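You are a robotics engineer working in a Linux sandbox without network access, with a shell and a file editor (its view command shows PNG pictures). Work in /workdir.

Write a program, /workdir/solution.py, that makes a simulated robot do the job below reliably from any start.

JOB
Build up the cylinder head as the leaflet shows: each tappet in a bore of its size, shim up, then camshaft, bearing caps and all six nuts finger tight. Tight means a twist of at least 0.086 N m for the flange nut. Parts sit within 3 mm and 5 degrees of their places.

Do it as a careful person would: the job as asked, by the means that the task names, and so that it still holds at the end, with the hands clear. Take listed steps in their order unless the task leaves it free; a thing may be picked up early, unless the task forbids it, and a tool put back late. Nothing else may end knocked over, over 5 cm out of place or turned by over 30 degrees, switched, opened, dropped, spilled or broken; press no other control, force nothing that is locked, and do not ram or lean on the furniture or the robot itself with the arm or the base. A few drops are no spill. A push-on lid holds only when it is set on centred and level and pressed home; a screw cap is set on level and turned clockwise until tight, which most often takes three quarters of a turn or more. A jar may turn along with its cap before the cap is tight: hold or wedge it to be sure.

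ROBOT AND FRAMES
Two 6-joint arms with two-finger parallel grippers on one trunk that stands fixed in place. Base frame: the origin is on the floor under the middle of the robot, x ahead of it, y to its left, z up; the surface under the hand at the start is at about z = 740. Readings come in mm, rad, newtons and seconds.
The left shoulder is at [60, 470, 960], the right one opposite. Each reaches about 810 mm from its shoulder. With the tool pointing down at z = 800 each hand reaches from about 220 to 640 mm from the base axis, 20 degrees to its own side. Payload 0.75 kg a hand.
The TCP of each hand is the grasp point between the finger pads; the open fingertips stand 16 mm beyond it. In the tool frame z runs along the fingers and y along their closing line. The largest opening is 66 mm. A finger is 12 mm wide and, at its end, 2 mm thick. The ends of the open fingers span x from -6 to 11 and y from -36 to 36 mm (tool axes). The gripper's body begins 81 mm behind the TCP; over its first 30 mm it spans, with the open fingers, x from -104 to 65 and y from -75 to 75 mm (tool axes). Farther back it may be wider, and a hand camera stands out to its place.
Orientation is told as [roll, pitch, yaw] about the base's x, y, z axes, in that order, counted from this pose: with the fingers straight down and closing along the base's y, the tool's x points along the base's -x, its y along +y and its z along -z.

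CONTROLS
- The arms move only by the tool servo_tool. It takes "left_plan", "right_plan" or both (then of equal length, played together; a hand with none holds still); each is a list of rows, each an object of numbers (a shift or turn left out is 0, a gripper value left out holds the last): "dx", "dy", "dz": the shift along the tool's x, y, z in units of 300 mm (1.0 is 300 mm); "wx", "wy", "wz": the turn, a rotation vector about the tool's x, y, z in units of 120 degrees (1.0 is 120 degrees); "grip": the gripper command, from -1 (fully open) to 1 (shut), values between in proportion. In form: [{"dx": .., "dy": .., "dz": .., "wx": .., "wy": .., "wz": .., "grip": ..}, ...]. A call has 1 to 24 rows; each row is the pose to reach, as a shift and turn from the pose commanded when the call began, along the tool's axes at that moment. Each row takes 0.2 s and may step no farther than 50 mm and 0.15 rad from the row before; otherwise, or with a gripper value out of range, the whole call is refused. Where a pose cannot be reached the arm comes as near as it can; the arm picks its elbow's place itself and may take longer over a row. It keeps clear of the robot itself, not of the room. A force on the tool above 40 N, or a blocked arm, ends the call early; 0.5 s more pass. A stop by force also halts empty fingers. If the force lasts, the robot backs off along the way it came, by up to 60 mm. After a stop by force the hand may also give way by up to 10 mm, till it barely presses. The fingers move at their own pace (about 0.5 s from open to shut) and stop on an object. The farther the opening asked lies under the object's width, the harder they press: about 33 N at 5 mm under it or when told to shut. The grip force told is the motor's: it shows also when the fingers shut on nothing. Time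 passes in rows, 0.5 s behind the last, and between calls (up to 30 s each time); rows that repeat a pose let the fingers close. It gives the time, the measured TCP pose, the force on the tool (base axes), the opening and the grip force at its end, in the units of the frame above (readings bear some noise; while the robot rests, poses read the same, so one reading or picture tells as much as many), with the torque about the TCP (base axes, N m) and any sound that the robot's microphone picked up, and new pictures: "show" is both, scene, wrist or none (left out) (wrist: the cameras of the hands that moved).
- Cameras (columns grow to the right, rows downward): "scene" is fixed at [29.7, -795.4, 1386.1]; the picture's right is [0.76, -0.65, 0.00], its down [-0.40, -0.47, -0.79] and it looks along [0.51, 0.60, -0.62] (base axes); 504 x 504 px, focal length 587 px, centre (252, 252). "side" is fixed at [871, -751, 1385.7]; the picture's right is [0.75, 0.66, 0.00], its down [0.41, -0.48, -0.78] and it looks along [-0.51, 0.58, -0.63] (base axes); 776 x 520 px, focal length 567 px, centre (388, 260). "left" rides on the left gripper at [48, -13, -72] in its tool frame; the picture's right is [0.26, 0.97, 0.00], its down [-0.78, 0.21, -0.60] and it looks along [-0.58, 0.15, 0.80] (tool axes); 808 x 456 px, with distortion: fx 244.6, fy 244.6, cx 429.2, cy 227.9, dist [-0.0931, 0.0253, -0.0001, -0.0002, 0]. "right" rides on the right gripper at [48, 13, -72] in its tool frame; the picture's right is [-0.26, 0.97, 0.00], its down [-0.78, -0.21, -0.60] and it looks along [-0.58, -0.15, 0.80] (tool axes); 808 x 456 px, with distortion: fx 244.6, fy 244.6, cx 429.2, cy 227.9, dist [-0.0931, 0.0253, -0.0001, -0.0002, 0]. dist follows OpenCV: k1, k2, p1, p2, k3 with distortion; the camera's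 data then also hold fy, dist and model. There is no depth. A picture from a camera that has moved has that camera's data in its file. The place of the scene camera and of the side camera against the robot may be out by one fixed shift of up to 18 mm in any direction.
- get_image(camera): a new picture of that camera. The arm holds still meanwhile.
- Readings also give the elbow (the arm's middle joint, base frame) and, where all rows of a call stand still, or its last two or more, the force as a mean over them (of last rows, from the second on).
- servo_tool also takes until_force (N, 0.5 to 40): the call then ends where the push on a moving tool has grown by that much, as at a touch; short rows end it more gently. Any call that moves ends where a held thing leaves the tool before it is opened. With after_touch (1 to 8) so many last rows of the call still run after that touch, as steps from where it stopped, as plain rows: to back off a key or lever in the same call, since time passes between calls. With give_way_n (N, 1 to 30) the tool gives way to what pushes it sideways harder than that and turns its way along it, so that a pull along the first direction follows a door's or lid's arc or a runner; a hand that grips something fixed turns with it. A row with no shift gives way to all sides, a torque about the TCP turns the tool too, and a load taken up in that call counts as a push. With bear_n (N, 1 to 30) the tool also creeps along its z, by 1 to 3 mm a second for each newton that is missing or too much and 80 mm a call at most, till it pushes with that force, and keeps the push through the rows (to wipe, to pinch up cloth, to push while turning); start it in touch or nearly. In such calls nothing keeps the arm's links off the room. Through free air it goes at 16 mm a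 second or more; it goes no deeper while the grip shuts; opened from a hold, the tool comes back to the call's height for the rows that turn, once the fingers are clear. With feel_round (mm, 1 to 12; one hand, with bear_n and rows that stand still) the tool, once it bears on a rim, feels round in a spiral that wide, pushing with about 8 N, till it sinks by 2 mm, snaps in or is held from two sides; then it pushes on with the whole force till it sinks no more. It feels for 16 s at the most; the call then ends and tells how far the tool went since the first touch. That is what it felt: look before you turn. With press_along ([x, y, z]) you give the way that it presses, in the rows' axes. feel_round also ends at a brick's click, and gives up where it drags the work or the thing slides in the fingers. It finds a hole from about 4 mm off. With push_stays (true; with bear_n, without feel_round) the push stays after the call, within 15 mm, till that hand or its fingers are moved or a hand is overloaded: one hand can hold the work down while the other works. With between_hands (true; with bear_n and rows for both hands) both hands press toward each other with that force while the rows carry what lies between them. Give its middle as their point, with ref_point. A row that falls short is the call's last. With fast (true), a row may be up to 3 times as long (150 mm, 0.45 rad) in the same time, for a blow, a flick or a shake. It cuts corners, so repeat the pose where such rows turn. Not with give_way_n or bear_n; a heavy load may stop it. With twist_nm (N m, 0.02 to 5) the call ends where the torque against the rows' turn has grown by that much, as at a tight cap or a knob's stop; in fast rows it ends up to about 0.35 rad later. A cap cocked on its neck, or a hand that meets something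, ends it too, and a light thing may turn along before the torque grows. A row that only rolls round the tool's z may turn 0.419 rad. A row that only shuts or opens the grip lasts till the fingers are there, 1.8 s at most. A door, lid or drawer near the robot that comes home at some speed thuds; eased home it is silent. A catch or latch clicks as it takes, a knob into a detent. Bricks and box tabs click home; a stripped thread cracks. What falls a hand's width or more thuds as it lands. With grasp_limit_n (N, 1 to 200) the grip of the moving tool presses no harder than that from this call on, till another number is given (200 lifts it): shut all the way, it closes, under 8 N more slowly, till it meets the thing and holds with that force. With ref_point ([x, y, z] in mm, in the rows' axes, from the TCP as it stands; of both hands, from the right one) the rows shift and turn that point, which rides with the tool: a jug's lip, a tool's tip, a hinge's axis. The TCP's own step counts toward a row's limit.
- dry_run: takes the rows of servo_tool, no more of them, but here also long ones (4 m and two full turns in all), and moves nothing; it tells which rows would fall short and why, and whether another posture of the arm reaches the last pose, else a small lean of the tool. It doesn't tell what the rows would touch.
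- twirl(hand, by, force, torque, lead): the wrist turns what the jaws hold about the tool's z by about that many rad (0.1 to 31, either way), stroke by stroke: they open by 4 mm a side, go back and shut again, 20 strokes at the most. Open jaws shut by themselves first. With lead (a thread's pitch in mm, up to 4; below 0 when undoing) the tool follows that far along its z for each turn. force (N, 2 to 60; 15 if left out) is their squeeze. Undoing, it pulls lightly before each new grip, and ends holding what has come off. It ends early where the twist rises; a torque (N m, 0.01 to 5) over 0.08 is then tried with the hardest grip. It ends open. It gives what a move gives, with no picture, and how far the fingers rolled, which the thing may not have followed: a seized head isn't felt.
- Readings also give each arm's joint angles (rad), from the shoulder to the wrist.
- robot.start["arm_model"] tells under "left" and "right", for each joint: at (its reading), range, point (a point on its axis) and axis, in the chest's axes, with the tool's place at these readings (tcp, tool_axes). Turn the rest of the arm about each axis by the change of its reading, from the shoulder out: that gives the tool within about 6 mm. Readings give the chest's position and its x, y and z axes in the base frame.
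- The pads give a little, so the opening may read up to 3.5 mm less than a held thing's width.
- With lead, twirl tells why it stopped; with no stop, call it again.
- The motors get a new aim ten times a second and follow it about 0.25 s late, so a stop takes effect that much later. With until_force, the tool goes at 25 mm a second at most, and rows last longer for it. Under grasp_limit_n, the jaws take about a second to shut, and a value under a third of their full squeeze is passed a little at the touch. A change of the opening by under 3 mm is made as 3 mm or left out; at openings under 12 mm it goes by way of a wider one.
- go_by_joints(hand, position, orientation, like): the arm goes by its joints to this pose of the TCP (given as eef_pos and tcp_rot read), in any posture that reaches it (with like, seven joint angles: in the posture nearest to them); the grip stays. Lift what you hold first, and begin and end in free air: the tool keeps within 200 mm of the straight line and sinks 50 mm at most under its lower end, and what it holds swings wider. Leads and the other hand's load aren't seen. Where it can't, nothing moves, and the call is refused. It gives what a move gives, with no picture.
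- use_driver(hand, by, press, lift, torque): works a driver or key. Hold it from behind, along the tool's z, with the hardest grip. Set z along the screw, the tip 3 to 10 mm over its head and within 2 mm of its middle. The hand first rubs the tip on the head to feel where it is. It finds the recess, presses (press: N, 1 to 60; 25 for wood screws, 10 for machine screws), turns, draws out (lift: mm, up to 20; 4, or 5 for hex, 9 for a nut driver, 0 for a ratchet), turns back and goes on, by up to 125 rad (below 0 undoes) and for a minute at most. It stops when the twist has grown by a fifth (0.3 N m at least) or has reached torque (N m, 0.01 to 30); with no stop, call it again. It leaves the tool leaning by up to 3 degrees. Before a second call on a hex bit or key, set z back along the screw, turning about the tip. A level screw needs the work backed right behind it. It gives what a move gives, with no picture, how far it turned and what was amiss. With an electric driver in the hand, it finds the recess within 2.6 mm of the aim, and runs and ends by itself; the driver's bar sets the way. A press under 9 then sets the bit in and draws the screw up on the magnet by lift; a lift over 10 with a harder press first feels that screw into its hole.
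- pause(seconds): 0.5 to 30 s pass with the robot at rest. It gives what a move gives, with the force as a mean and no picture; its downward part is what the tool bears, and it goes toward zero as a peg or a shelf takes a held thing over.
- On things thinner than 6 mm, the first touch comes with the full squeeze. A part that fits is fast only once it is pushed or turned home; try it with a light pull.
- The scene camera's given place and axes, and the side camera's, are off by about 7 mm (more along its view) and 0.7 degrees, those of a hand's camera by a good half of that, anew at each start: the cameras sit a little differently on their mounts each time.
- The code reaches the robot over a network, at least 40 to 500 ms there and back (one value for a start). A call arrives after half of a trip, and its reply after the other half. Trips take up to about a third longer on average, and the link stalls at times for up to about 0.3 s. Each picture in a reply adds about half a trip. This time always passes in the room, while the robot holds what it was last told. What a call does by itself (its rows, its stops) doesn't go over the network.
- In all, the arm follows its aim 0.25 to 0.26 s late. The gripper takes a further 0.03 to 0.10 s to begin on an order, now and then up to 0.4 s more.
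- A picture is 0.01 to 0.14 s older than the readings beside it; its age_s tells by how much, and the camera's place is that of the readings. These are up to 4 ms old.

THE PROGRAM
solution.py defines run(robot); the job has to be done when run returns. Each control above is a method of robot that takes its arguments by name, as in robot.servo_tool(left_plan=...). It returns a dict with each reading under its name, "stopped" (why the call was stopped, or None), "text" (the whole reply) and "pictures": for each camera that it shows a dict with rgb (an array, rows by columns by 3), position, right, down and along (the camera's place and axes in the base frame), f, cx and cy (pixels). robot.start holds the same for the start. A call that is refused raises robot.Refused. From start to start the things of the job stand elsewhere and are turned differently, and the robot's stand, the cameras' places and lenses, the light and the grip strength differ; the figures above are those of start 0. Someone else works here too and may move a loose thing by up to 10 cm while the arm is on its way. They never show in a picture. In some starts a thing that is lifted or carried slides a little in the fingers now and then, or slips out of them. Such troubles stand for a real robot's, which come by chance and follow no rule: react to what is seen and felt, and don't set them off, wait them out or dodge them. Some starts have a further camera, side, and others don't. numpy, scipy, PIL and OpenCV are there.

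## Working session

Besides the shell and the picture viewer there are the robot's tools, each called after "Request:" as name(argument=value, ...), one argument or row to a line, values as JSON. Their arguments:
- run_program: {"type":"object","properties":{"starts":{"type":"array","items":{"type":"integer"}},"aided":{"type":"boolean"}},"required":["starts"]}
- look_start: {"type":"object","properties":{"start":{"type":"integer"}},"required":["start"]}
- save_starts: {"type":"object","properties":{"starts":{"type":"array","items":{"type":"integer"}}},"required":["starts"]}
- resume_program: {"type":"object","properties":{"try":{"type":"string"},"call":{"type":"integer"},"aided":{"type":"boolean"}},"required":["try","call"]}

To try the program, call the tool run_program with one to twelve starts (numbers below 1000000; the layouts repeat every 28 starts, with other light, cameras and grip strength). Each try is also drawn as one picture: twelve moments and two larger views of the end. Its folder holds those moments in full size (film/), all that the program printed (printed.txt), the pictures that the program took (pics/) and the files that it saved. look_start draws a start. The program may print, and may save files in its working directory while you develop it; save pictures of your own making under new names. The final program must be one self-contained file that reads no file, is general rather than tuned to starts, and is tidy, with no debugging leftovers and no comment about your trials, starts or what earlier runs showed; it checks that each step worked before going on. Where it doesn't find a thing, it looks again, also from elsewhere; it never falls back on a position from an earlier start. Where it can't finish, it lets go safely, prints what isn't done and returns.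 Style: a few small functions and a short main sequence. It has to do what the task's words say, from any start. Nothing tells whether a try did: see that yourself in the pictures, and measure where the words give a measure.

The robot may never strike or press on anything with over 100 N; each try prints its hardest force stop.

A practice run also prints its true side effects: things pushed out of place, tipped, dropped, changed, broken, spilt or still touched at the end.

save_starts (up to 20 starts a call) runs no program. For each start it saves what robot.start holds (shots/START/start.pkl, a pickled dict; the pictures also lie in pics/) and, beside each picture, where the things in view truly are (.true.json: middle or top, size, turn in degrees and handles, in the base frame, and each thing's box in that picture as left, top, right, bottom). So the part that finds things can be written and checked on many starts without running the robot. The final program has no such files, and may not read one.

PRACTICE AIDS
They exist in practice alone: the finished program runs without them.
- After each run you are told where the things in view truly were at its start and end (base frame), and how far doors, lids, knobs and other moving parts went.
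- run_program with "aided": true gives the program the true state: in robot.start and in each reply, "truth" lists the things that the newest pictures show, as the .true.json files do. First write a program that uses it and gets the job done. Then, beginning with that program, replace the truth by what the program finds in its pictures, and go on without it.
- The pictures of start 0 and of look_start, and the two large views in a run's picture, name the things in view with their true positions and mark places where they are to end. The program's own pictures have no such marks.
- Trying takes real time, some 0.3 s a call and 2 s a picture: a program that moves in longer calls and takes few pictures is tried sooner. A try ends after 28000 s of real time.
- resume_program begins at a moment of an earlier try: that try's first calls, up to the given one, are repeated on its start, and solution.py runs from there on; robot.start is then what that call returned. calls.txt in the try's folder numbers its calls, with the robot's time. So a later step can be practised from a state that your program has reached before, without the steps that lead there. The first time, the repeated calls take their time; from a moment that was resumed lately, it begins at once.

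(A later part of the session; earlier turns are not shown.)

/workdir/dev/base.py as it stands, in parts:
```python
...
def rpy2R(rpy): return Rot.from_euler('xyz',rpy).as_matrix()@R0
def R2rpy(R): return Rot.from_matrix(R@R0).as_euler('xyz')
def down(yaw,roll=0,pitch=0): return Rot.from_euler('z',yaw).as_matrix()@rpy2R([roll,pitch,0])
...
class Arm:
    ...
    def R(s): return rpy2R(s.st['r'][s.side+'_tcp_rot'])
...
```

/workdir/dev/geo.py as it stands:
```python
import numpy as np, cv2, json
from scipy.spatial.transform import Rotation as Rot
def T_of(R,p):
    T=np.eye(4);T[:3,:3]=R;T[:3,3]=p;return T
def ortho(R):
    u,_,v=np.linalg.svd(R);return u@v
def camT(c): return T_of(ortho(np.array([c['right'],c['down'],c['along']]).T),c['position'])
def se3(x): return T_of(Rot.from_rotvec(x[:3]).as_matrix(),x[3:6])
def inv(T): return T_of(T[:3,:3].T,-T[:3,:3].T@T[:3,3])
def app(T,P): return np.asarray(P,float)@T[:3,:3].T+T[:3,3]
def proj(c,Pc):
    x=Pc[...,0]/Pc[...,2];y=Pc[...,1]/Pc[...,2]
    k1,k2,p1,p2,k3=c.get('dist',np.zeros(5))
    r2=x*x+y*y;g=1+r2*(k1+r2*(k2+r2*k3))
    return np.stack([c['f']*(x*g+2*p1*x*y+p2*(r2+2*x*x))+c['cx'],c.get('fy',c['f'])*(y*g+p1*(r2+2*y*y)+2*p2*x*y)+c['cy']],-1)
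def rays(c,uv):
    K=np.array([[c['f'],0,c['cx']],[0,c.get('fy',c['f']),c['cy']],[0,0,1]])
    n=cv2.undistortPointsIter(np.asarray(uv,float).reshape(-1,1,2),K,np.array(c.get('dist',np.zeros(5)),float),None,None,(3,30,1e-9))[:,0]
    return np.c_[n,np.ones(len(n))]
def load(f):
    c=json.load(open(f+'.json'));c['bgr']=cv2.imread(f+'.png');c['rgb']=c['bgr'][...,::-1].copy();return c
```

View /workdir/tmp/a.png

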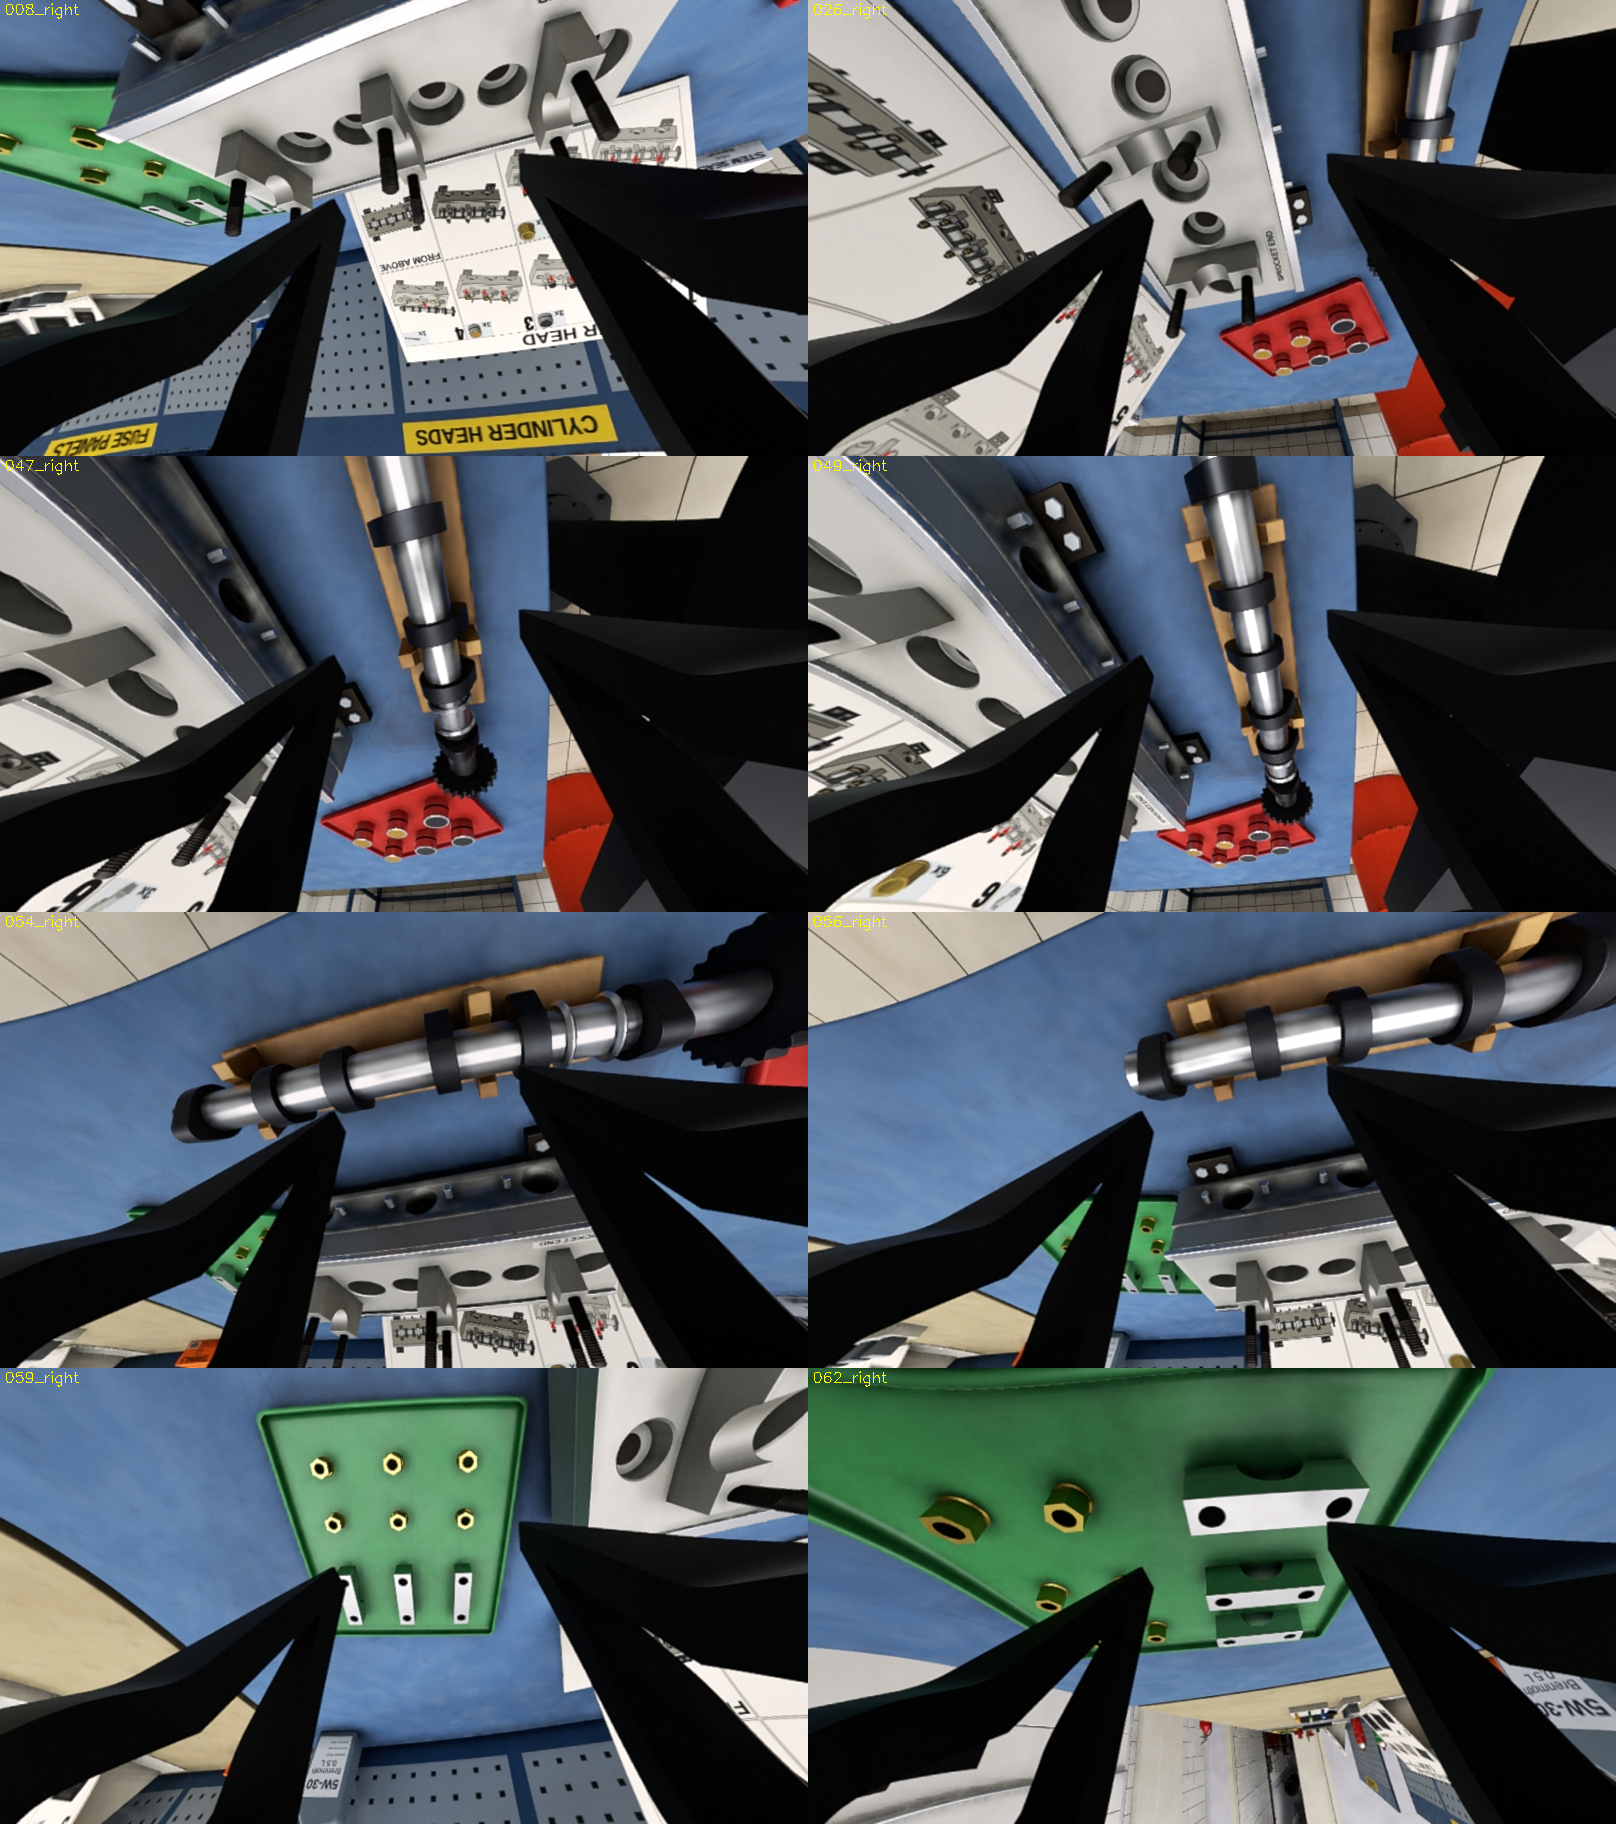

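```bash
cd /workdir && cat > tmp/t.py <<'E'
import sys; sys.path.insert(0,'dev')
from geo import *; from base import *
import pickle
np.set_printoptions(precision=3,suppress=True,linewidth=200)
for s in (0,1,5):
    d=pickle.load(open(f'shots/{s}/start.pkl','rb'))
    print(d['arm_model'] if s==0 else d['arm_model']['right'])
    print({k:v for k,v in d.items() if k not in('pictures','arm_model','text')})
log=pickle.load(open('runs/006_start0/log.pkl','rb'))
print(log[3]['r']['text'])
E
python3 tmp/t.py
```

```text
{'left': {'at': [1.12102, 0.69377, 0.0, 0.68417, 0.00157, 1.78093, 1.11858], 'range': [[-3.05433, 3.05433], [-1.81514, 1.22173], [0.0, 0.0], [0.03491, 3.10669], [-3.05433, 3.05433], [-1.8326, 2.19911], [-3.05433, 3.05433]], 'point': [[60.0, 470.0, -48.1], [60.0, 470.0, 0.0], [60.0, 470.0, 0.0], [163.3, 256.0, 192.6], [248.7, 79.2, 230.9], [291.3, -9.1, 250.1], [290.4, -7.6, 145.3]], 'axis': [[0.0, 0.0, -1.0], [0.9005, 0.4348, 0.0], [0.0, 0.0, 0.0], [0.9005, 0.4348, 0.0], [-0.4267, 0.8838, -0.1917], [0.9007, 0.4345, -0.0015], [0.0089, -0.0149, 0.9999]], 'slides': [False, False, False, False, False, False, False], 'tcp': [289.6, -6.2, 50.4], 'tool_axes': [[-1.0, 0.0019, 0.0081], [0.002, 0.9999, 0.0148], [-0.0081, 0.0149, -0.9999]]}, 'right': {'at': [0.35413, -0.15952, 0.0, 1.55055, 0.0007, 1.75859, 0.35186], 'range': [[-3.05433, 3.05433], [-1.81514, 1.22173], [0.0, 0.0], [0.03491, 3.10669], [-3.05433, 3.05433], [-1.8326, 2.19911], [-3.05433, 3.05433]], 'point': [[60.0, -470.0, -48.0], [60.0, -470.0, 0.0], [60.0, -470.0, 0.0], [70.4, -466.1, 305.7], [255.0, -397.9, 341.4], [347.3, -363.8, 359.3], [346.5, -364.0, 254.6]], 'axis': [[0.0, 0.0, 1.0], [-0.3468, 0.9379, 0.0], [0.0, 0.0, 0.0], [-0.3468, 0.9379, 0.0], [0.9228, 0.3412, 0.1788], [-0.347, 0.9379, 0.0007],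 [-0.0077, -0.0021, -1.0]], 'slides': [False, False, False, False, False, False, False], 'tcp': [345.8, -364.2, 159.6], 'tool_axes': [[-1.0, -0.0016, 0.0069], [-0.0016, 1.0, -0.002], [-0.0069, -0.0021, -1.0]]}}
{'stopped': None, 'time': 0.0, 'left_eef_pos': [289.6, -6.3, 1010.3], 'left_tcp_rot': [0.016, 0.009, -0.002], 'left_wrist_force': [1.2, -1.2, 0.4], 'left_moment': [0.03, 0.01, -0.01], 'left_grip_width': 66.0, 'left_finger_force': 0.0, 'left_joint angles': [1.121, 0.695, 0.0, 0.684, 0.002, 1.78, 1.119], 'left_elbow': [163.0, 256.1, 1153.0], 'right_eef_pos': [345.9, -364.3, 1119.7], 'right_tcp_rot': [-0.002, 0.007, 0.002], 'right_wrist_force': [0.5, 0.1, -0.9], 'right_moment': [0.02, 0.02, -0.02], 'right_grip_width': 66.0, 'right_finger_force': 0.0, 'right_joint angles': [0.354, -0.159, 0.0, 1.55, 0.0, 1.759, 0.353], 'right_elbow': [69.9, -465.9, 1266.1], 'chest position': [-0.1, -0.1, 959.9], 'chest axes': [[1.0, 0.0, 0.0], [0.0, 1.0, 0.0], [0.0, 0.0, 1.0]]}
{'at': [0.54646, -0.19268, 0.0, 1.81602, -0.00052, 1.52681, 0.54524], 'range': [[-3.05433, 3.05433], [-1.81514, 1.22173], [0.0, 0.0], [0.03491, 3.10669], [-3.05433, 3.05433], [-1.8326, 2.19911], [-3.05433, 3.05433]], 'point': [[60.0, -470.0, -48.0], [60.0, -470.0, 0.0], [60.0, -470.0, 0.0], [60.9, -469.5, 305.9], [231.5, -365.7, 295.3], [316.8, -313.8, 290.1], [316.1, -314.3, 185.3]], 'axis': [[0.0, 0.0, 1.0], [-0.5197, 0.8544, 0.0], [0.0, 0.0, 0.0], [-0.5197, 0.8544, 0.0], [0.8532, 0.519, -0.0526], [-0.5197, 0.8543, -0.0005], [-0.0071, -0.0049, -1.0]], 'slides': [False, False, False, False, False, False, False], 'tcp': [315.5, -314.8, 90.3], 'tool_axes': [[-1.0, -0.0005, 0.0063], [-0.0005, 1.0, -0.0049], [-0.0063, -0.0049, -1.0]]}
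{'stopped': None, 'time': 0.0, 'left_eef_pos': [290.2, 0.5, 1010.7], 'left_tcp_rot': [0.014, 0.005, 0.0], 'left_wrist_force': [0.9, -1.0, -0.3], 'left_moment': [0.0, 0.0, -0.02], 'left_grip_width': 66.1, 'left_finger_force': 0.0, 'left_joint angles': [1.115, 0.654, 0.0, 0.754, 0.0, 1.749, 1.114], 'left_elbow': [161.1, 263.9, 1162.1], 'right_eef_pos': [315.6, -314.9, 1050.3], 'right_tcp_rot': [-0.005, 0.007, 0.0], 'right_wrist_force': [-0.3, 0.9, 0.3], 'right_moment': [0.01, 0.02, -0.01], 'right_grip_width': 66.1, 'right_finger_force': 0.1, 'right_joint angles': [0.546, -0.192, 0.0, 1.817, 0.0, 1.527, 0.545], 'right_elbow': [61.0, -469.1, 1265.9], 'chest position': [-0.0, -0.0, 960.1], 'chest axes': [[1.0, 0.0, 0.0], [0.0, 1.0, 0.0], [0.0, 0.0, 1.0]]}
{'at': [0.85661, -0.01763, 0.0, 1.34425, 0.00017, 1.82701, 0.85434], 'range': [[-3.05433, 3.05433], [-1.81514, 1.22173], [0.0, 0.0], [0.03491, 3.10669], [-3.05433, 3.05433], [-1.8326, 2.19911], [-3.05433, 3.05433]], 'point': [[60.0, -470.0, -48.1], [60.0, -470.0, 0.0], [60.0, -470.0, 0.0], [95.5, -429.0, 301.0], [222.6, -282.4, 349.4], [286.2, -209.0, 373.6], [285.4, -210.0, 268.8]], 'axis': [[0.0, 0.0, 1.0], [-0.7557, 0.655, 0.0], [0.0, 0.0, 0.0], [-0.7557, 0.655, 0.0], [0.6355, 0.7332, 0.2418], [-0.7557, 0.6549, 0.0002], [-0.008, -0.0088, -0.9999]], 'slides': [False, False, False, False, False, False, False], 'tcp': [284.7, -210.8, 173.8], 'tool_axes': [[-1.0, -0.0016, 0.0072], [-0.0017, 1.0, -0.0088], [-0.0072, -0.0088, -0.9999]]}
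{'stopped': None, 'time': 0.0, 'left_eef_pos': [354.5, 11.9, 1010.2], 'left_tcp_rot': [0.014, 0.007, -0.002], 'left_wrist_force': [-1.4, 0.9, -0.2], 'left_moment': [-0.05, -0.03, -0.06], 'left_grip_width': 66.1, 'left_finger_force': 0.1, 'left_joint angles': [1.0, 0.836, 0.0, 0.419, 0.0, 1.904, 0.998], 'left_elbow': [201.9, 249.0, 1117.1], 'right_eef_pos': [284.8, -211.0, 1133.8], 'right_tcp_rot': [-0.009, 0.007, 0.002], 'right_wrist_force': [0.4, 0.1, 0.2], 'right_moment': [-0.01, 0.01, 0.01], 'right_grip_width': 66.1, 'right_finger_force': 0.2, 'right_joint angles': [0.857, -0.017, 0.0, 1.344, 0.0, 1.827, 0.853], 'right_elbow': [96.0, -428.9, 1260.9], 'chest position': [0.0, -0.2, 960.1], 'chest axes': [[1.0, 0.0, 0.0], [0.0, 1.0, 0.0], [0.0, 0.0, 1.0]]}
time: 6.0
left_eef_pos: [289.6, -6.3, 1010.3]
left_tcp_rot: [0.016, 0.009, -0.002]
left_wrist_force: [-0.3, -1.0, 0.3]
left_mean force: [0.62, -0.6, 0.37]
left_moment: [-0.01, 0.05, 0.02]
left_grip_width: 66.0
left_finger_force: 0.1
left_joint angles: [1.121, 0.695, 0.0, 0.684, 0.002, 1.78, 1.119]
left_elbow: [163.0, 256.1, 1153.0]
right_eef_pos: [330.3, -560.9, 879.6]
right_tcp_rot: [0.002, 0.524, -0.349]
right_wrist_force: [-5.0, 1.7, 0.2]
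right_mean force: [-4.9, 1.86, 0.47]
right_moment: [-0.01, -0.11, -0.04]
right_grip_width: 49.9
right_finger_force: 0.0
right_joint angles: [-0.332, 0.291, 0.0, 1.913, 0.01, 1.461, 0.012]
right_elbow: [195.0, -517.0, 1230.0]
right joints allow a turn about the tool's z of: [2.967, -2.967]
chest position: [-0.1, -0.1, 959.9]
chest axes: [[1.0, 0.0, 0.0], [0.0, 1.0, 0.0], [0.0, 0.0, 1.0]]
```

```bash
cd /workdir && cat > dev/kin.py <<'E'
from geo import *
from base import rpy2R
def Rz(a): c,s=np.cos(a),np.sin(a);return np.array([[c,-s,0],[s,c,0],[0,0,1.]])
def Ry(a): c,s=np.cos(a),np.sin(a);return np.array([[c,0,s],[0,1.,0],[-s,0,c]])
def Rx(a): c,s=np.cos(a),np.sin(a);return np.array([[1.,0,0],[0,c,-s],[0,s,c]])
SH={'left':np.array([60,470,960.]),'right':np.array([60,-470,960.])}
SG={'left':np.array([-1,1,1,-1,1,-1.]),'right':np.ones(6)}
UP=np.array([59.55,0,300.]);FO=300.;HA=199.8
def joints(r,side): return np.delete(np.array(r[side+'_joint angles']),2)*SG[side]
def fk(q,side):
    A=Rz(q[0])@Ry(q[1]);B=A@Ry(q[2]);R=B@Rz(q[3])@Ry(q[4])@Rz(q[5])
    return T_of(R,SH[side]+A@UP+B[:,2]*FO+R[:,2]*HA)
def ik(T,side):
    w=T[:3,3]-HA*T[:3,2]-SH[side];d=np.linalg.norm(w);u=np.linalg.norm(UP);a0=np.arctan2(UP[0],UP[2])
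    bend=np.arccos(np.clip((d*d-u*u-FO*FO)/(2*u*FO),-1,1))
    q1=np.arctan2(w[1],w[0]);q2=np.arctan2(np.hypot(w[0],w[1]),w[2])-np.arctan2(FO*np.sin(bend),u+FO*np.cos(bend))-a0;q3=bend+a0
    M=(Rz(q1)@Ry(q2+q3)).T@T[:3,:3]
    return np.array([q1,q2,q3,np.arctan2(M[1,2],M[0,2]),np.arccos(M[2,2]),np.arctan2(M[2,1],-M[2,0])])
def readT(r,side): return T_of(rpy2R(r[side+'_tcp_rot']),r[side+'_eef_pos'])
E
cat > tmp/t.py <<'E'
import sys; sys.path.insert(0,'dev')
from kin import *
import pickle
np.set_printoptions(precision=3,suppress=True,linewidth=200)
log=pickle.load(open('runs/006_start0/log.pkl','rb'))
for l in log:
    if 'side' not in l: continue
    r=l['r'];s=l['side'];q=joints(r,s);T=readT(r,s)
    print(s,q,(fk(q,s)[:3,3]-T[:3,3]).round(1),(ik(T,s)-q).round(4))
E
python3 tmp/t.py | awk 'NR%2==0'
```

```text
right [-0.33   0.29   1.915  0.012  1.461  0.012] [-0.3  0.2 -0.2] [ 0.    -0.001 -0.    -0.    -0.001  0.002]
right [-0.332  0.291  1.913  0.01   1.461  0.012] [-0.1 -0.1  0.1] [ 0.     0.001 -0.001  0.001  0.     0.002]
right [-0.333  0.291  1.913  0.009  1.463  0.01 ] [-0.3  0.1  0.3] [-0.    -0.     0.001  0.    -0.003  0.001]
right [-0.333  0.291  1.911  0.009  1.464  0.009] [-0.  -0.1  0.4] [ 0.     0.002 -0.001  0.     0.     0.001]
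left [0.028 0.255 1.967 0.01  1.449 0.028] [-0.4 -0.3  0.2] [ 0.001  0.001 -0.001  0.001 -0.001 -0.002]
left [0.028 0.258 1.962 0.014 1.452 0.026] [ 0.1 -0.1  0.1] [ 0.    -0.001  0.001  0.    -0.001  0.   ]
left [0.028 0.258 1.962 0.014 1.452 0.026] [ 0.1 -0.2  0.1] [ 0.    -0.001  0.001  0.001 -0.001  0.   ]
left [0.028 0.258 1.962 0.014 1.452 0.026] [ 0.1 -0.2  0.1] [ 0.    -0.001  0.001  0.001 -0.001  0.   ]
right [ 0.255 -0.211  2.04  -0.005  1.349  0.258] [ 0.3  0.  -0.1] [ 0.    -0.002  0.001 -0.    -0.    -0.001]
right [ 0.908  0.271  1.522 -0.026  1.335  0.913] [-0.3 -0.1 -0.6] [-0.    -0.001 -0.    -0.    -0.001  0.001]
left [-0.557 -0.086  1.911  0.002  1.356 -0.562] [-0.2  0.2  0.3] [-0.     0.001 -0.     0.001 -0.001 -0.001]
left [-0.384 -0.192  2.101 -1.042  1.049  1.676] [ 0.4 -0.1 -0.2] [-0.    -0.002  0.001  0.001  0.    -0.001]
left [-0.794  0.145  1.738 -0.97   0.757  1.344] [ 0.5 -0.1 -0.5] [-0.    -0.001  0.001 -0.     0.001 -0.002]
right [0.901 0.29  1.515 0.    1.335 0.901] [-0.2  0.2 -0.2] [-0.    -0.001  0.    -0.001 -0.     0.002]
right [0.899 0.291 1.518 0.    1.332 0.12 ] [ 0.5 -0.3  0.2] [0.001 0.    0.    0.    0.    0.001]
right [ 0.899  0.291  1.518  0.     1.335 -0.67 ] [ 0.4 -0.4  0.2] [ 0.     0.001 -0.001  0.003  0.001 -0.001]
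right [ 0.899  0.291  1.525  0.     1.33  -1.456] [ 0.1 -0.1  0.5] [-0.     0.001  0.     0.001 -0.001 -0.   ]
right [ 0.899  0.291  1.517  0.     1.335 -2.243] [ 0.2 -0.2  0.3] [ 0.001  0.001 -0.    -0.001  0.     0.002]
right [ 0.476 -0.112  2.049  0.014  1.201 -1.11 ] [ 0.1 -0.2  0.4] [ 0.001  0.002 -0.001 -0.001  0.001  0.   ]
right [ 0.475 -0.124  2.051 -0.003  1.222  0.475] [-0.3  0.1 -0.4] [-0.001 -0.001 -0.001  0.    -0.     0.   ]
right [0.002 0.363 1.597 0.014 1.171 0.   ] [-0.2 -0.1 -0.1] [-0.    -0.     0.     0.001 -0.001 -0.   ]
right [ 0.     0.717  1.03  -0.003  1.403  0.002] [0.1 0.1 0.3] [ 0.     0.     0.001 -0.001 -0.     0.001]
right [0.    0.888 0.698 0.002 1.555 0.002] [-0.1  0.2  0.4] [-0.     0.002 -0.001  0.     0.001  0.001]
right [ 0.     0.96   0.555  0.     1.625 -0.003] [ 0.1  0.3 -0.4] [-0.001 -0.001  0.001  0.    -0.     0.001]
right [ 0.     1.038  0.405  0.     1.702 -0.003] [ 0.   0.4 -0.1] [-0.001  0.001 -0.003 -0.     0.002  0.   ]
right [ 0.     1.101  0.26  -0.002  1.772 -0.003] [-0.1  0.1 -0. ] [-0.    -0.015  0.031 -0.    -0.018  0.001]
right [ 0.     1.1    0.281 -0.002  1.763  0.003] [ 0.2 -0.4 -0.3] [ 0.001 -0.008  0.015 -0.    -0.007  0.001]
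right [ 0.     1.107  0.271 -0.002  1.765  0.003] [-0.2 -0.4 -0.4] [ 0.001 -0.001 -0.    -0.    -0.001  0.001]
right [ 0.     1.107  0.271 -0.002  1.761  0.003] [-0.2 -0.5 -0.4] [ 0.001 -0.001 -0.    -0.    -0.001  0.001]
right [ 0.     1.108  0.269 -0.002  1.763  0.003] [-0.5 -0.5 -0.2] [ 0.001  0.001 -0.003 -0.    -0.001  0.001]
```

```bash
cd /workdir && cat > solution.py <<'E'
import sys,os; sys.path.insert(0,'/workdir/dev')
from kin import *
from base import down,R2rpy
import pickle,time
np.set_printoptions(precision=1,suppress=True,linewidth=200)
LOG=[]
class A:
    def __init__(s,robot,side): s.robot,s.side=robot,side;s.r=robot.start;s.cmd=readT(s.r,side)
    def play(s,Ts,tag='',grip=None,**kw):
        rows=[]
        for T in Ts:
            D=inv(s.cmd)@T;w=Rot.from_matrix(D[:3,:3]).as_rotvec()/2.0943951;d=D[:3,3]/300
            rows.append(dict(zip('dx dy dz wx wy wz'.split(),map(float,np.r_[d,w]))))
            if grip is not None: rows[-1]['grip']=grip
        s.r=s.robot.servo_tool(**{s.side+'_plan':rows},**kw);s.cmd=Ts[-1];s.note(tag)
    def note(s,tag):
        LOG.append(dict(tag=tag,side=s.side,cmd=s.cmd,r=s.r))
        T=readT(s.r,s.side)
        print(tag,s.r['time'],'e_q',(ik(s.cmd,s.side)-ik(T,s.side))*1000,'e_p',s.cmd[:3,3]-T[:3,3],'F',s.r[s.side+'_wrist_force'],s.r['stopped'])
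    def jump(s,T):
        s.r=s.robot.go_by_joints(hand=s.side,position=T[:3,3].tolist(),orientation=R2rpy(T[:3,:3]).tolist());s.cmd=T;s.note('jump')
    def toq(s,q,tag='',**kw):
        q0=ik(s.cmd,s.side);n=int(np.ceil(np.abs(q-q0).max()/.05+1e-6))
        s.play([fk(q0+(q-q0)*(i+1)/n,s.side) for i in range(n)],tag,**kw)
def run(robot):
    t=time.time();print('wall',t)
    R=A(robot,'right')
    T=T_of(down(0,0,-.3),[560,-470,960]);R.jump(T);q=ik(T,'right')
    for j in range(6):
        for k in (1,2,3,4,6,8,6,4,2,0,-2,-4,-6,-8,0):
            R.toq(q+np.eye(6)[j]*k*(.004 if j<3 else .01),f'j{j} {k}')
    for rep in range(4):
        R.toq(q+.1*(-1)**rep,'away');R.toq(q,'back');R.play([R.cmd]*5,'wait')
        amp=np.array([.02,.02,.02,.04,.04,.04])
        R.play([fk(q+amp*(1-k/10)*(-1)**k,'right') for k in range(11)],'dither')
    for P in ([300,-470,960],[300,-300,1100],[450,-600,900],[560,-470,960]):
        R.toq(ik(T_of(T[:3,:3],P),'right'),'far')
    print('wall',time.time(),time.time()-t)
    pickle.dump(LOG,open('log.pkl','wb'))
E
```

```text
(no output)
```

Request:
run_program(
  starts=[0,1,2],
)

```text
start 0: the program crashed; ended at 79 s after 95 calls; force stops 0; side effects: none; picture: runs/007_start0/film.png
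truly, at the start (base frame, mm): large tappet middle [434.0, 218.0, 757.0], turned -73.0 degrees; small tappet middle [455.0, 152.0, 757.0], turned -73.0 degrees; large tappet middle [396.0, 133.0, 757.0], turned -73.0 degrees; small tappet middle [493.0, 237.0, 757.0], turned -73.0 degrees; large tappet middle [375.0, 200.0, 757.0], turned -73.0 degrees; small tappet middle [514.0, 170.0, 757.0], turned -73.0 degrees; camshaft middle [334.0, -122.0, 780.0], turned -93.0 degrees; bearing cap middle [611.0, -399.0, 754.0], turned -104.0 degrees; bearing cap middle [597.0, -455.0, 754.0], turned -104.0 degrees; bearing cap middle [583.0, -511.0, 754.0], turned -104.0 degrees; flange nut middle [534.0, -379.0, 750.0], turned -104.0 degrees; flange nut middle [490.0, -368.0, 750.0], turned -104.0 degrees; flange nut middle [520.0, -436.0, 750.0], turned -104.0 degrees; flange nut middle [475.0, -424.0, 750.0], turned -104.0 degrees; flange nut middle [506.0, -492.0, 750.0], turned -104.0 degrees; flange nut middle [461.0, -481.0, 750.0], turned -104.0 degrees
truly, at the end (base frame, mm): large tappet middle [434.0, 218.0, 757.0], turned -73.0 degrees; small tappet middle [455.0, 152.0, 757.0], turned -73.0 degrees; large tappet middle [396.0, 133.0, 757.0], turned -73.0 degrees; small tappet middle [493.0, 237.0, 757.0], turned -73.0 degrees; large tappet middle [375.0, 200.0, 757.0], turned -73.0 degrees; small tappet middle [514.0, 170.0, 757.0], turned -73.0 degrees; camshaft middle [334.0, -122.0, 780.0], turned -93.0 degrees; bearing cap middle [611.0, -399.0, 754.0], turned -104.0 degrees; bearing cap middle [597.0, -455.0, 754.0], turned -104.0 degrees; bearing cap middle [583.0, -511.0, 754.0], turned -104.0 degrees; flange nut middle [534.0, -379.0, 750.0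], turned -104.0 degrees; flange nut middle [490.0, -368.0, 750.0], turned -104.0 degrees; flange nut middle [520.0, -436.0, 750.0], turned -104.0 degrees; flange nut middle [475.0, -424.0, 750.0], turned -104.0 degrees; flange nut middle [506.0, -492.0, 750.0], turned -104.0 degrees; flange nut middle [461.0, -481.0, 750.0], turned -104.0 degrees
 [  0.5 -16.3  -3.1  -0.9  -3.6   5.6] e_p [1.6 0.1 9.4] F [-1.3, -0.3, -0.1] None
j5 3 64.7 e_q [  0.4 -15.1  -5.2  -0.6   0.3   7.6] e_p [1.4 0.1 9.3] F [0.4, 0.1, 0.3] None
j5 4 65.4 e_q [ -0.3 -16.7  -3.9   2.    1.8  -1.7] e_p [0.8 0.2 9.6] F [2.8, -0.3, 1.4] None
j5 6 66.2 e_q [  0.2 -15.8  -5.4   0.5  -0.3   2.3] e_p [1.6 0.2 9.8] F [-4.4, -0.9, -0.5] None
j5 8 67.0 e_q [  0.5 -16.2  -4.7   1.6  -1.3   0.8] e_p [1.6 0.5 9.8] F [-0.6, -0.3, 0.2] None
j5 6 67.8 e_q [  0.2 -15.6  -5.8  -0.1  -4.   -7.1] e_p [ 2.4  0.1 10. ] F [-5.8, -0.8, -1.4] None
j5 4 68.6 e_q [  0.9 -15.4  -5.2   0.2  -0.2  -2.4] e_p [1.5 0.5 9.5] F [-2.8, 0.6, -0.6] None
j5 2 69.3 e_q [ -0.1 -15.6  -5.4   1.4  -3.   -9.7] e_p [2.1 0.2 9.8] F [-6.1, 0.3, -2.3] None
j5 0 70.1 e_q [ -0.2 -15.6  -5.3   2.9  -3.1 -10.4] e_p [2.1 0.4 9.8] F [-0.4, -0.7, -0.1] None
j5 -2 71.0 e_q [ -0.3 -16.9  -4.1  -2.1   3.    1. ] e_p [ 0.6 -0.5  9.7] F [0.7, -1.2, 0.6] None
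j5 -4 71.8 e_q [ -0.5 -16.3  -4.9  -0.4  -4.6  -6.5] e_p [ 2.3 -0.3 10.1] F [-5.1, -0.4, -2.0] None
j5 -6 72.6 e_q [ -0.1 -16.8  -4.3   2.7  -2.4  -9.6] e_p [ 1.7  0.4 10. ] F [-0.7, -0.3, 0.7] None
j5 -8 73.6 e_q [ -0.1 -17.2  -3.6  -0.3  -3.4  -1. ] e_p [ 1.7 -0.1 10. ] F [-0.5, -0.7, 0.0] None
j5 0 74.5 e_q [ -0.3 -16.3  -5.6  -2.2  -2.1   7.6] e_p [ 2.  -0.5 10.2] F [-4.4, 0.3, -1.4] None
away 75.7 e_q [ 3.9  1.5 -5.7  4.1 10.4  2.4] e_p [-0.6  2.5  0.9] F [0.4, -0.8, 1.3] None
back 76.9 e_q [ -1.2 -42.4 -15.2  -4.2  -6.4  -3.9] e_p [ 6.  -1.3 26.6] F [1.0, -0.1, -3.3] None
wait 78.5 e_q [  0.  -40.2 -15.2  -5.3  -1.6   0.9] e_p [ 5.  -0.9 25.3] F [2.6, 1.0, -2.9] None
Traceback (most recent call last):
  File "solution.py", line 35, in run
    R.play([fk(q+amp*(1-k/10)*(-1)**k,'right') for k in range(11)],'dither')
    ~~~~~~^^^^^^^^^^^^^^^^^^^^^^^^^^^^^^^^^^^^^^^^^^^^^^^^^^^^^^^^^^^^^^^^^^
  File "solution.py", line 15, in play
    s.r=s.robot.servo_tool(**{s.side+'_plan':rows},**kw);s.cmd=Ts[-1];s.note(tag)
        ~~~~~~~~~~~~~~~~~~^^^^^^^^^^^^^^^^^^^^^^^^^^^^^^
Refused: row 2 steps farther than a row can; nothing moved

start 1: the program crashed; ended at 78 s after 95 calls; force stops 0; side effects: none; picture: runs/007_start1/film.png
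truly, at the start (base frame, mm): large tappet middle [408.0, 280.0, 757.0], turned -100.0 degrees; small tappet middle [396.0, 211.0, 757.0], turned -100.0 degrees; large tappet middle [335.0, 222.0, 757.0], turned -100.0 degrees; small tappet middle [469.0, 269.0, 757.0], turned -100.0 degrees; large tappet middle [347.0, 291.0, 757.0], turned -100.0 degrees; small tappet middle [457.0, 200.0, 757.0], turned -100.0 degrees; camshaft middle [543.0, -148.0, 763.0], turned -94.0 degrees; bearing cap middle [450.0, -435.0, 754.0], turned -118.0 degrees; bearing cap middle [422.0, -486.0, 754.0], turned -118.0 degrees; bearing cap middle [395.0, -537.0, 754.0], turned -118.0 degrees; flange nut middle [380.0, -397.0, 750.0], turned -118.0 degrees; flange nut middle [340.0, -375.0, 750.0], turned -118.0 degrees; flange nut middle [353.0, -448.0, 750.0], turned -118.0 degrees; flange nut middle [312.0, -426.0, 750.0], turned -118.0 degrees; flange nut middle [325.0, -499.0, 750.0], turned -118.0 degrees; flange nut middle [285.0, -478.0, 750.0], turned -118.0 degrees
truly, at the end (base frame, mm): large tappet middle [408.0, 280.0, 757.0], turned -100.0 degrees; small tappet middle [396.0, 211.0, 757.0], turned -100.0 degrees; large tappet middle [335.0, 222.0, 757.0], turned -100.0 degrees; small tappet middle [469.0, 269.0, 757.0], turned -100.0 degrees; large tappet middle [347.0, 291.0, 757.0], turned -100.0 degrees; small tappet middle [457.0, 200.0, 757.0], turned -100.0 degrees; camshaft middle [543.0, -148.0, 763.0], turned -94.0 degrees; bearing cap middle [450.0, -435.0, 754.0], turned -118.0 degrees; bearing cap middle [422.0, -486.0, 754.0], turned -118.0 degrees; bearing cap middle [395.0, -537.0, 754.0], turned -118.0 degrees; flange nut middle [380.0,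 -397.0, 750.0], turned -118.0 degrees; flange nut middle [340.0, -375.0, 750.0], turned -118.0 degrees; flange nut middle [353.0, -448.0, 750.0], turned -118.0 degrees; flange nut middle [312.0, -426.0, 750.0], turned -118.0 degrees; flange nut middle [325.0, -499.0, 750.0], turned -118.0 degrees; flange nut middle [285.0, -478.0, 750.0], turned -118.0 degrees
2  -1.7   1.7   8.6] e_p [ 0.9 -0.7 10.6] F [-1.0, 0.7, -0.6] None
j5 3 63.8 e_q [ -0.5 -18.4  -4.3  -2.6   1.9   7.8] e_p [ 0.9 -0.7 10.6] F [1.3, -0.2, 0.6] None
j5 4 64.6 e_q [ -0.9 -17.8  -5.5  -1.5   3.6   3.4] e_p [ 0.9 -0.7 10.6] F [-5.0, 0.5, -0.7] None
j5 6 65.4 e_q [ -0.  -18.3  -4.6  -2.3   2.3  12.1] e_p [ 0.9 -0.4 10.6] F [-2.6, 0.9, -1.2] None
j5 8 66.2 e_q [ -0.1 -18.   -5.1  -2.    3.1   6.9] e_p [ 0.9 -0.4 10.6] F [0.0, 0.2, -0.1] None
j5 6 66.9 e_q [ -0.4 -18.2  -4.8  -1.8   2.6   0. ] e_p [ 0.9 -0.5 10.6] F [-1.2, -0.6, -0.1] None
j5 4 67.8 e_q [  0.2 -18.3  -5.4  -3.5   4.9   3.6] e_p [ 0.6 -0.5 10.7] F [1.6, 0.5, 1.7] None
j5 2 68.6 e_q [  0.1 -18.1  -5.9  -3.2   3.1  -0.4] e_p [ 1.1 -0.5 10.9] F [2.8, -0.1, 1.5] None
j5 0 69.4 e_q [  0.1 -18.1  -5.8  -3.1   2.9  -3.1] e_p [ 1.1 -0.5 10.9] F [2.8, 0.9, 1.2] None
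j5 -2 70.2 e_q [  0.2 -17.7  -6.2   2.3   2.9  -3.7] e_p [ 1.2  0.5 10.8] F [-2.0, 0.4, -1.1] None
j5 -4 71.0 e_q [ -0.2 -18.   -5.1  -1.2  -2.7  -0.1] e_p [ 2.  -0.3 10.9] F [-4.7, 0.3, -2.6] None
j5 -6 71.8 e_q [ -0.8 -17.8  -5.4   0.6  -2.3  -5.3] e_p [ 2.  -0.3 10.9] F [-1.9, 0.2, -0.5] None
j5 -8 72.5 e_q [ -0.4 -17.6  -5.8  -0.   -1.8  -5.3] e_p [ 2.  -0.2 10.9] F [-2.6, -0.9, -1.3] None
j5 0 73.5 e_q [ -0.3 -18.1  -4.9   1.4  -3.    5.8] e_p [ 2.   0.1 10.9] F [-2.1, -1.2, -0.2] None
away 74.7 e_q [ 5.4 -8.4  8.3  7.7  6.7  4. ] e_p [-3.8  3.5  1.6] F [0.7, 0.0, 1.7] None
back 75.9 e_q [  0.4 -54.4   0.8  -2.4 -14.4   1.7] e_p [ 3.3 -0.2 27.6] F [1.6, -0.4, -2.8] None
wait 77.5 e_q [  0.9 -53.2  -0.1  -0.8 -11.7   3.2] e_p [ 3.   0.3 27.2] F [1.3, 1.1, -2.5] None
Traceback (most recent call last):
  File "solution.py", line 35, in run
    R.play([fk(q+amp*(1-k/10)*(-1)**k,'right') for k in range(11)],'dither')
    ~~~~~~^^^^^^^^^^^^^^^^^^^^^^^^^^^^^^^^^^^^^^^^^^^^^^^^^^^^^^^^^^^^^^^^^^
  File "solution.py", line 15, in play
    s.r=s.robot.servo_tool(**{s.side+'_plan':rows},**kw);s.cmd=Ts[-1];s.note(tag)
        ~~~~~~~~~~~~~~~~~~^^^^^^^^^^^^^^^^^^^^^^^^^^^^^^
Refused: row 2 steps farther than a row can; nothing moved

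start 2: the program crashed; ended at 80 s after 95 calls; force stops 0; side effects: none; picture: runs/007_start2/film.png
truly, at the start (base frame, mm): large tappet middle [382.0, 295.0, 757.0], turned -102.0 degrees; small tappet middle [368.0, 226.0, 757.0], turned -102.0 degrees; large tappet middle [307.0, 239.0, 757.0], turned -102.0 degrees; small tappet middle [443.0, 282.0, 757.0], turned -102.0 degrees; large tappet middle [321.0, 308.0, 757.0], turned -102.0 degrees; small tappet middle [428.0, 214.0, 757.0], turned -102.0 degrees; camshaft middle [293.0, -45.0, 780.0], turned -93.0 degrees; bearing cap middle [532.0, -298.0, 754.0], turned -94.0 degrees; bearing cap middle [528.0, -356.0, 754.0], turned -94.0 degrees; bearing cap middle [524.0, -414.0, 754.0], turned -94.0 degrees; flange nut middle [453.0, -293.0, 750.0], turned -94.0 degrees; flange nut middle [407.0, -290.0, 750.0], turned -94.0 degrees; flange nut middle [449.0, -351.0, 750.0], turned -94.0 degrees; flange nut middle [403.0, -347.0, 750.0], turned -94.0 degrees; flange nut middle [445.0, -408.0, 750.0], turned -94.0 degrees; flange nut middle [399.0, -405.0, 750.0], turned -94.0 degrees
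truly, at the end (base frame, mm): large tappet middle [382.0, 295.0, 757.0], turned -102.0 degrees; small tappet middle [368.0, 226.0, 757.0], turned -102.0 degrees; large tappet middle [307.0, 239.0, 757.0], turned -102.0 degrees; small tappet middle [443.0, 282.0, 757.0], turned -102.0 degrees; large tappet middle [321.0, 308.0, 757.0], turned -102.0 degrees; small tappet middle [428.0, 214.0, 757.0], turned -102.0 degrees; camshaft middle [293.0, -45.0, 780.0], turned -93.0 degrees; bearing cap middle [532.0, -298.0, 754.0], turned -94.0 degrees; bearing cap middle [528.0, -356.0, 754.0], turned -94.0 degrees; bearing cap middle [524.0, -414.0, 754.0], turned -94.0 degrees; flange nut middle [453.0, -293.0, 750.0], turned -94.0 degrees; flange nut middle [407.0, -290.0, 750.0], turned -94.0 degrees; flange nut middle [449.0, -351.0, 750.0], turned -94.0 degrees; flange nut middle [403.0, -347.0, 750.0], turned -94.0 degrees; flange nut middle [445.0, -408.0, 750.0], turned -94.0 degrees; flange nut middle [399.0, -405.0, 750.0], turned -94.0 degrees
1.4 -10.6  -3.9  -1.7   2.5   9. ] e_p [ 0.6 -1.   6.5] F [-4.6, 0.7, -0.5] None
j5 3 66.3 e_q [ -0.6 -10.5  -4.1  -4.    2.7   6.6] e_p [ 0.6 -1.   6.5] F [-4.1, -0.1, -0.5] None
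j5 4 67.2 e_q [ -1.1 -10.4  -4.2  -2.7   2.9   2.1] e_p [ 0.6 -1.   6.5] F [-4.0, -0.4, -0.4] None
j5 6 68.0 e_q [ -1.5 -11.5  -2.2  -1.6   0.2   7.6] e_p [ 0.6 -1.   6.5] F [-4.7, 0.6, 0.1] None
j5 8 68.8 e_q [ -1.  -11.2  -2.8  -1.3   0.9   3. ] e_p [ 0.6 -0.7  6.5] F [-4.6, 0.6, -0.8] None
j5 6 69.6 e_q [ -1.5 -11.5  -2.2   1.4   0.2  -2.6] e_p [ 0.6 -0.5  6.5] F [-1.9, -0.1, 1.0] None
j5 4 70.4 e_q [ -0.5 -11.6  -2.1  -1.3  -0.   -3. ] e_p [ 0.6 -0.5  6.5] F [-0.3, 1.0, 0.5] None
j5 2 71.2 e_q [-1.3 -9.9 -4.9  1.6  2.9 -9. ] e_p [ 0.8 -0.4  6.5] F [0.9, 0.5, 1.8] None
j5 0 72.0 e_q [ -1.6 -10.   -4.9   3.6   2.8  -5.3] e_p [ 0.8 -0.2  6.5] F [-1.8, 0.3, -0.1] None
j5 -2 72.8 e_q [ -0.9  -9.9  -4.9   2.2   2.9 -10.6] e_p [ 0.8 -0.1  6.5] F [1.4, -1.0, 0.9] None
j5 -4 73.6 e_q [-0.9 -9.8 -5.1  2.1  3.2 -6.5] e_p [ 0.8 -0.1  6.5] F [0.9, 0.4, 0.7] None
j5 -6 74.5 e_q [ -1.2 -10.8  -3.2   3.4   0.5 -14. ] e_p [0.8 0.  6.5] F [1.6, -1.2, 2.1] None
j5 -8 75.3 e_q [ -1.3 -10.6  -3.7   3.7   1.3 -11.2] e_p [0.8 0.  6.5] F [2.5, 0.1, 1.9] None
j5 0 76.3 e_q [ -1.2 -10.6  -3.9   2.3   2.5   2.5] e_p [ 0.6 -0.2  6.5] F [-0.1, -1.1, 2.2] None
away 77.5 e_q [ -3.8 -10.5  12.4   6.5   3.2   0.1] e_p [-3.7 -0.9  1.4] F [0.0, -0.4, 2.1] None
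back 78.7 e_q [ -1.4 -47.2 -15.4  -6.5  -3.4  -2.9] e_p [ 5.6 -1.8 28.9] F [0.2, -0.2, -2.8] None
wait 80.3 e_q [ -1.2 -47.  -13.8  -4.7  -2.2  -1.6] e_p [ 4.9 -1.4 28.2] F [0.2, -0.4, -4.5] None
Traceback (most recent call last):
  File "solution.py", line 35, in run
    R.play([fk(q+amp*(1-k/10)*(-1)**k,'right') for k in range(11)],'dither')
    ~~~~~~^^^^^^^^^^^^^^^^^^^^^^^^^^^^^^^^^^^^^^^^^^^^^^^^^^^^^^^^^^^^^^^^^^
  File "solution.py", line 15, in play
    s.r=s.robot.servo_tool(**{s.side+'_plan':rows},**kw);s.cmd=Ts[-1];s.note(tag)
        ~~~~~~~~~~~~~~~~~~^^^^^^^^^^^^^^^^^^^^^^^^^^^^^^
Refused: row 2 steps farther than a row can; nothing moved
```

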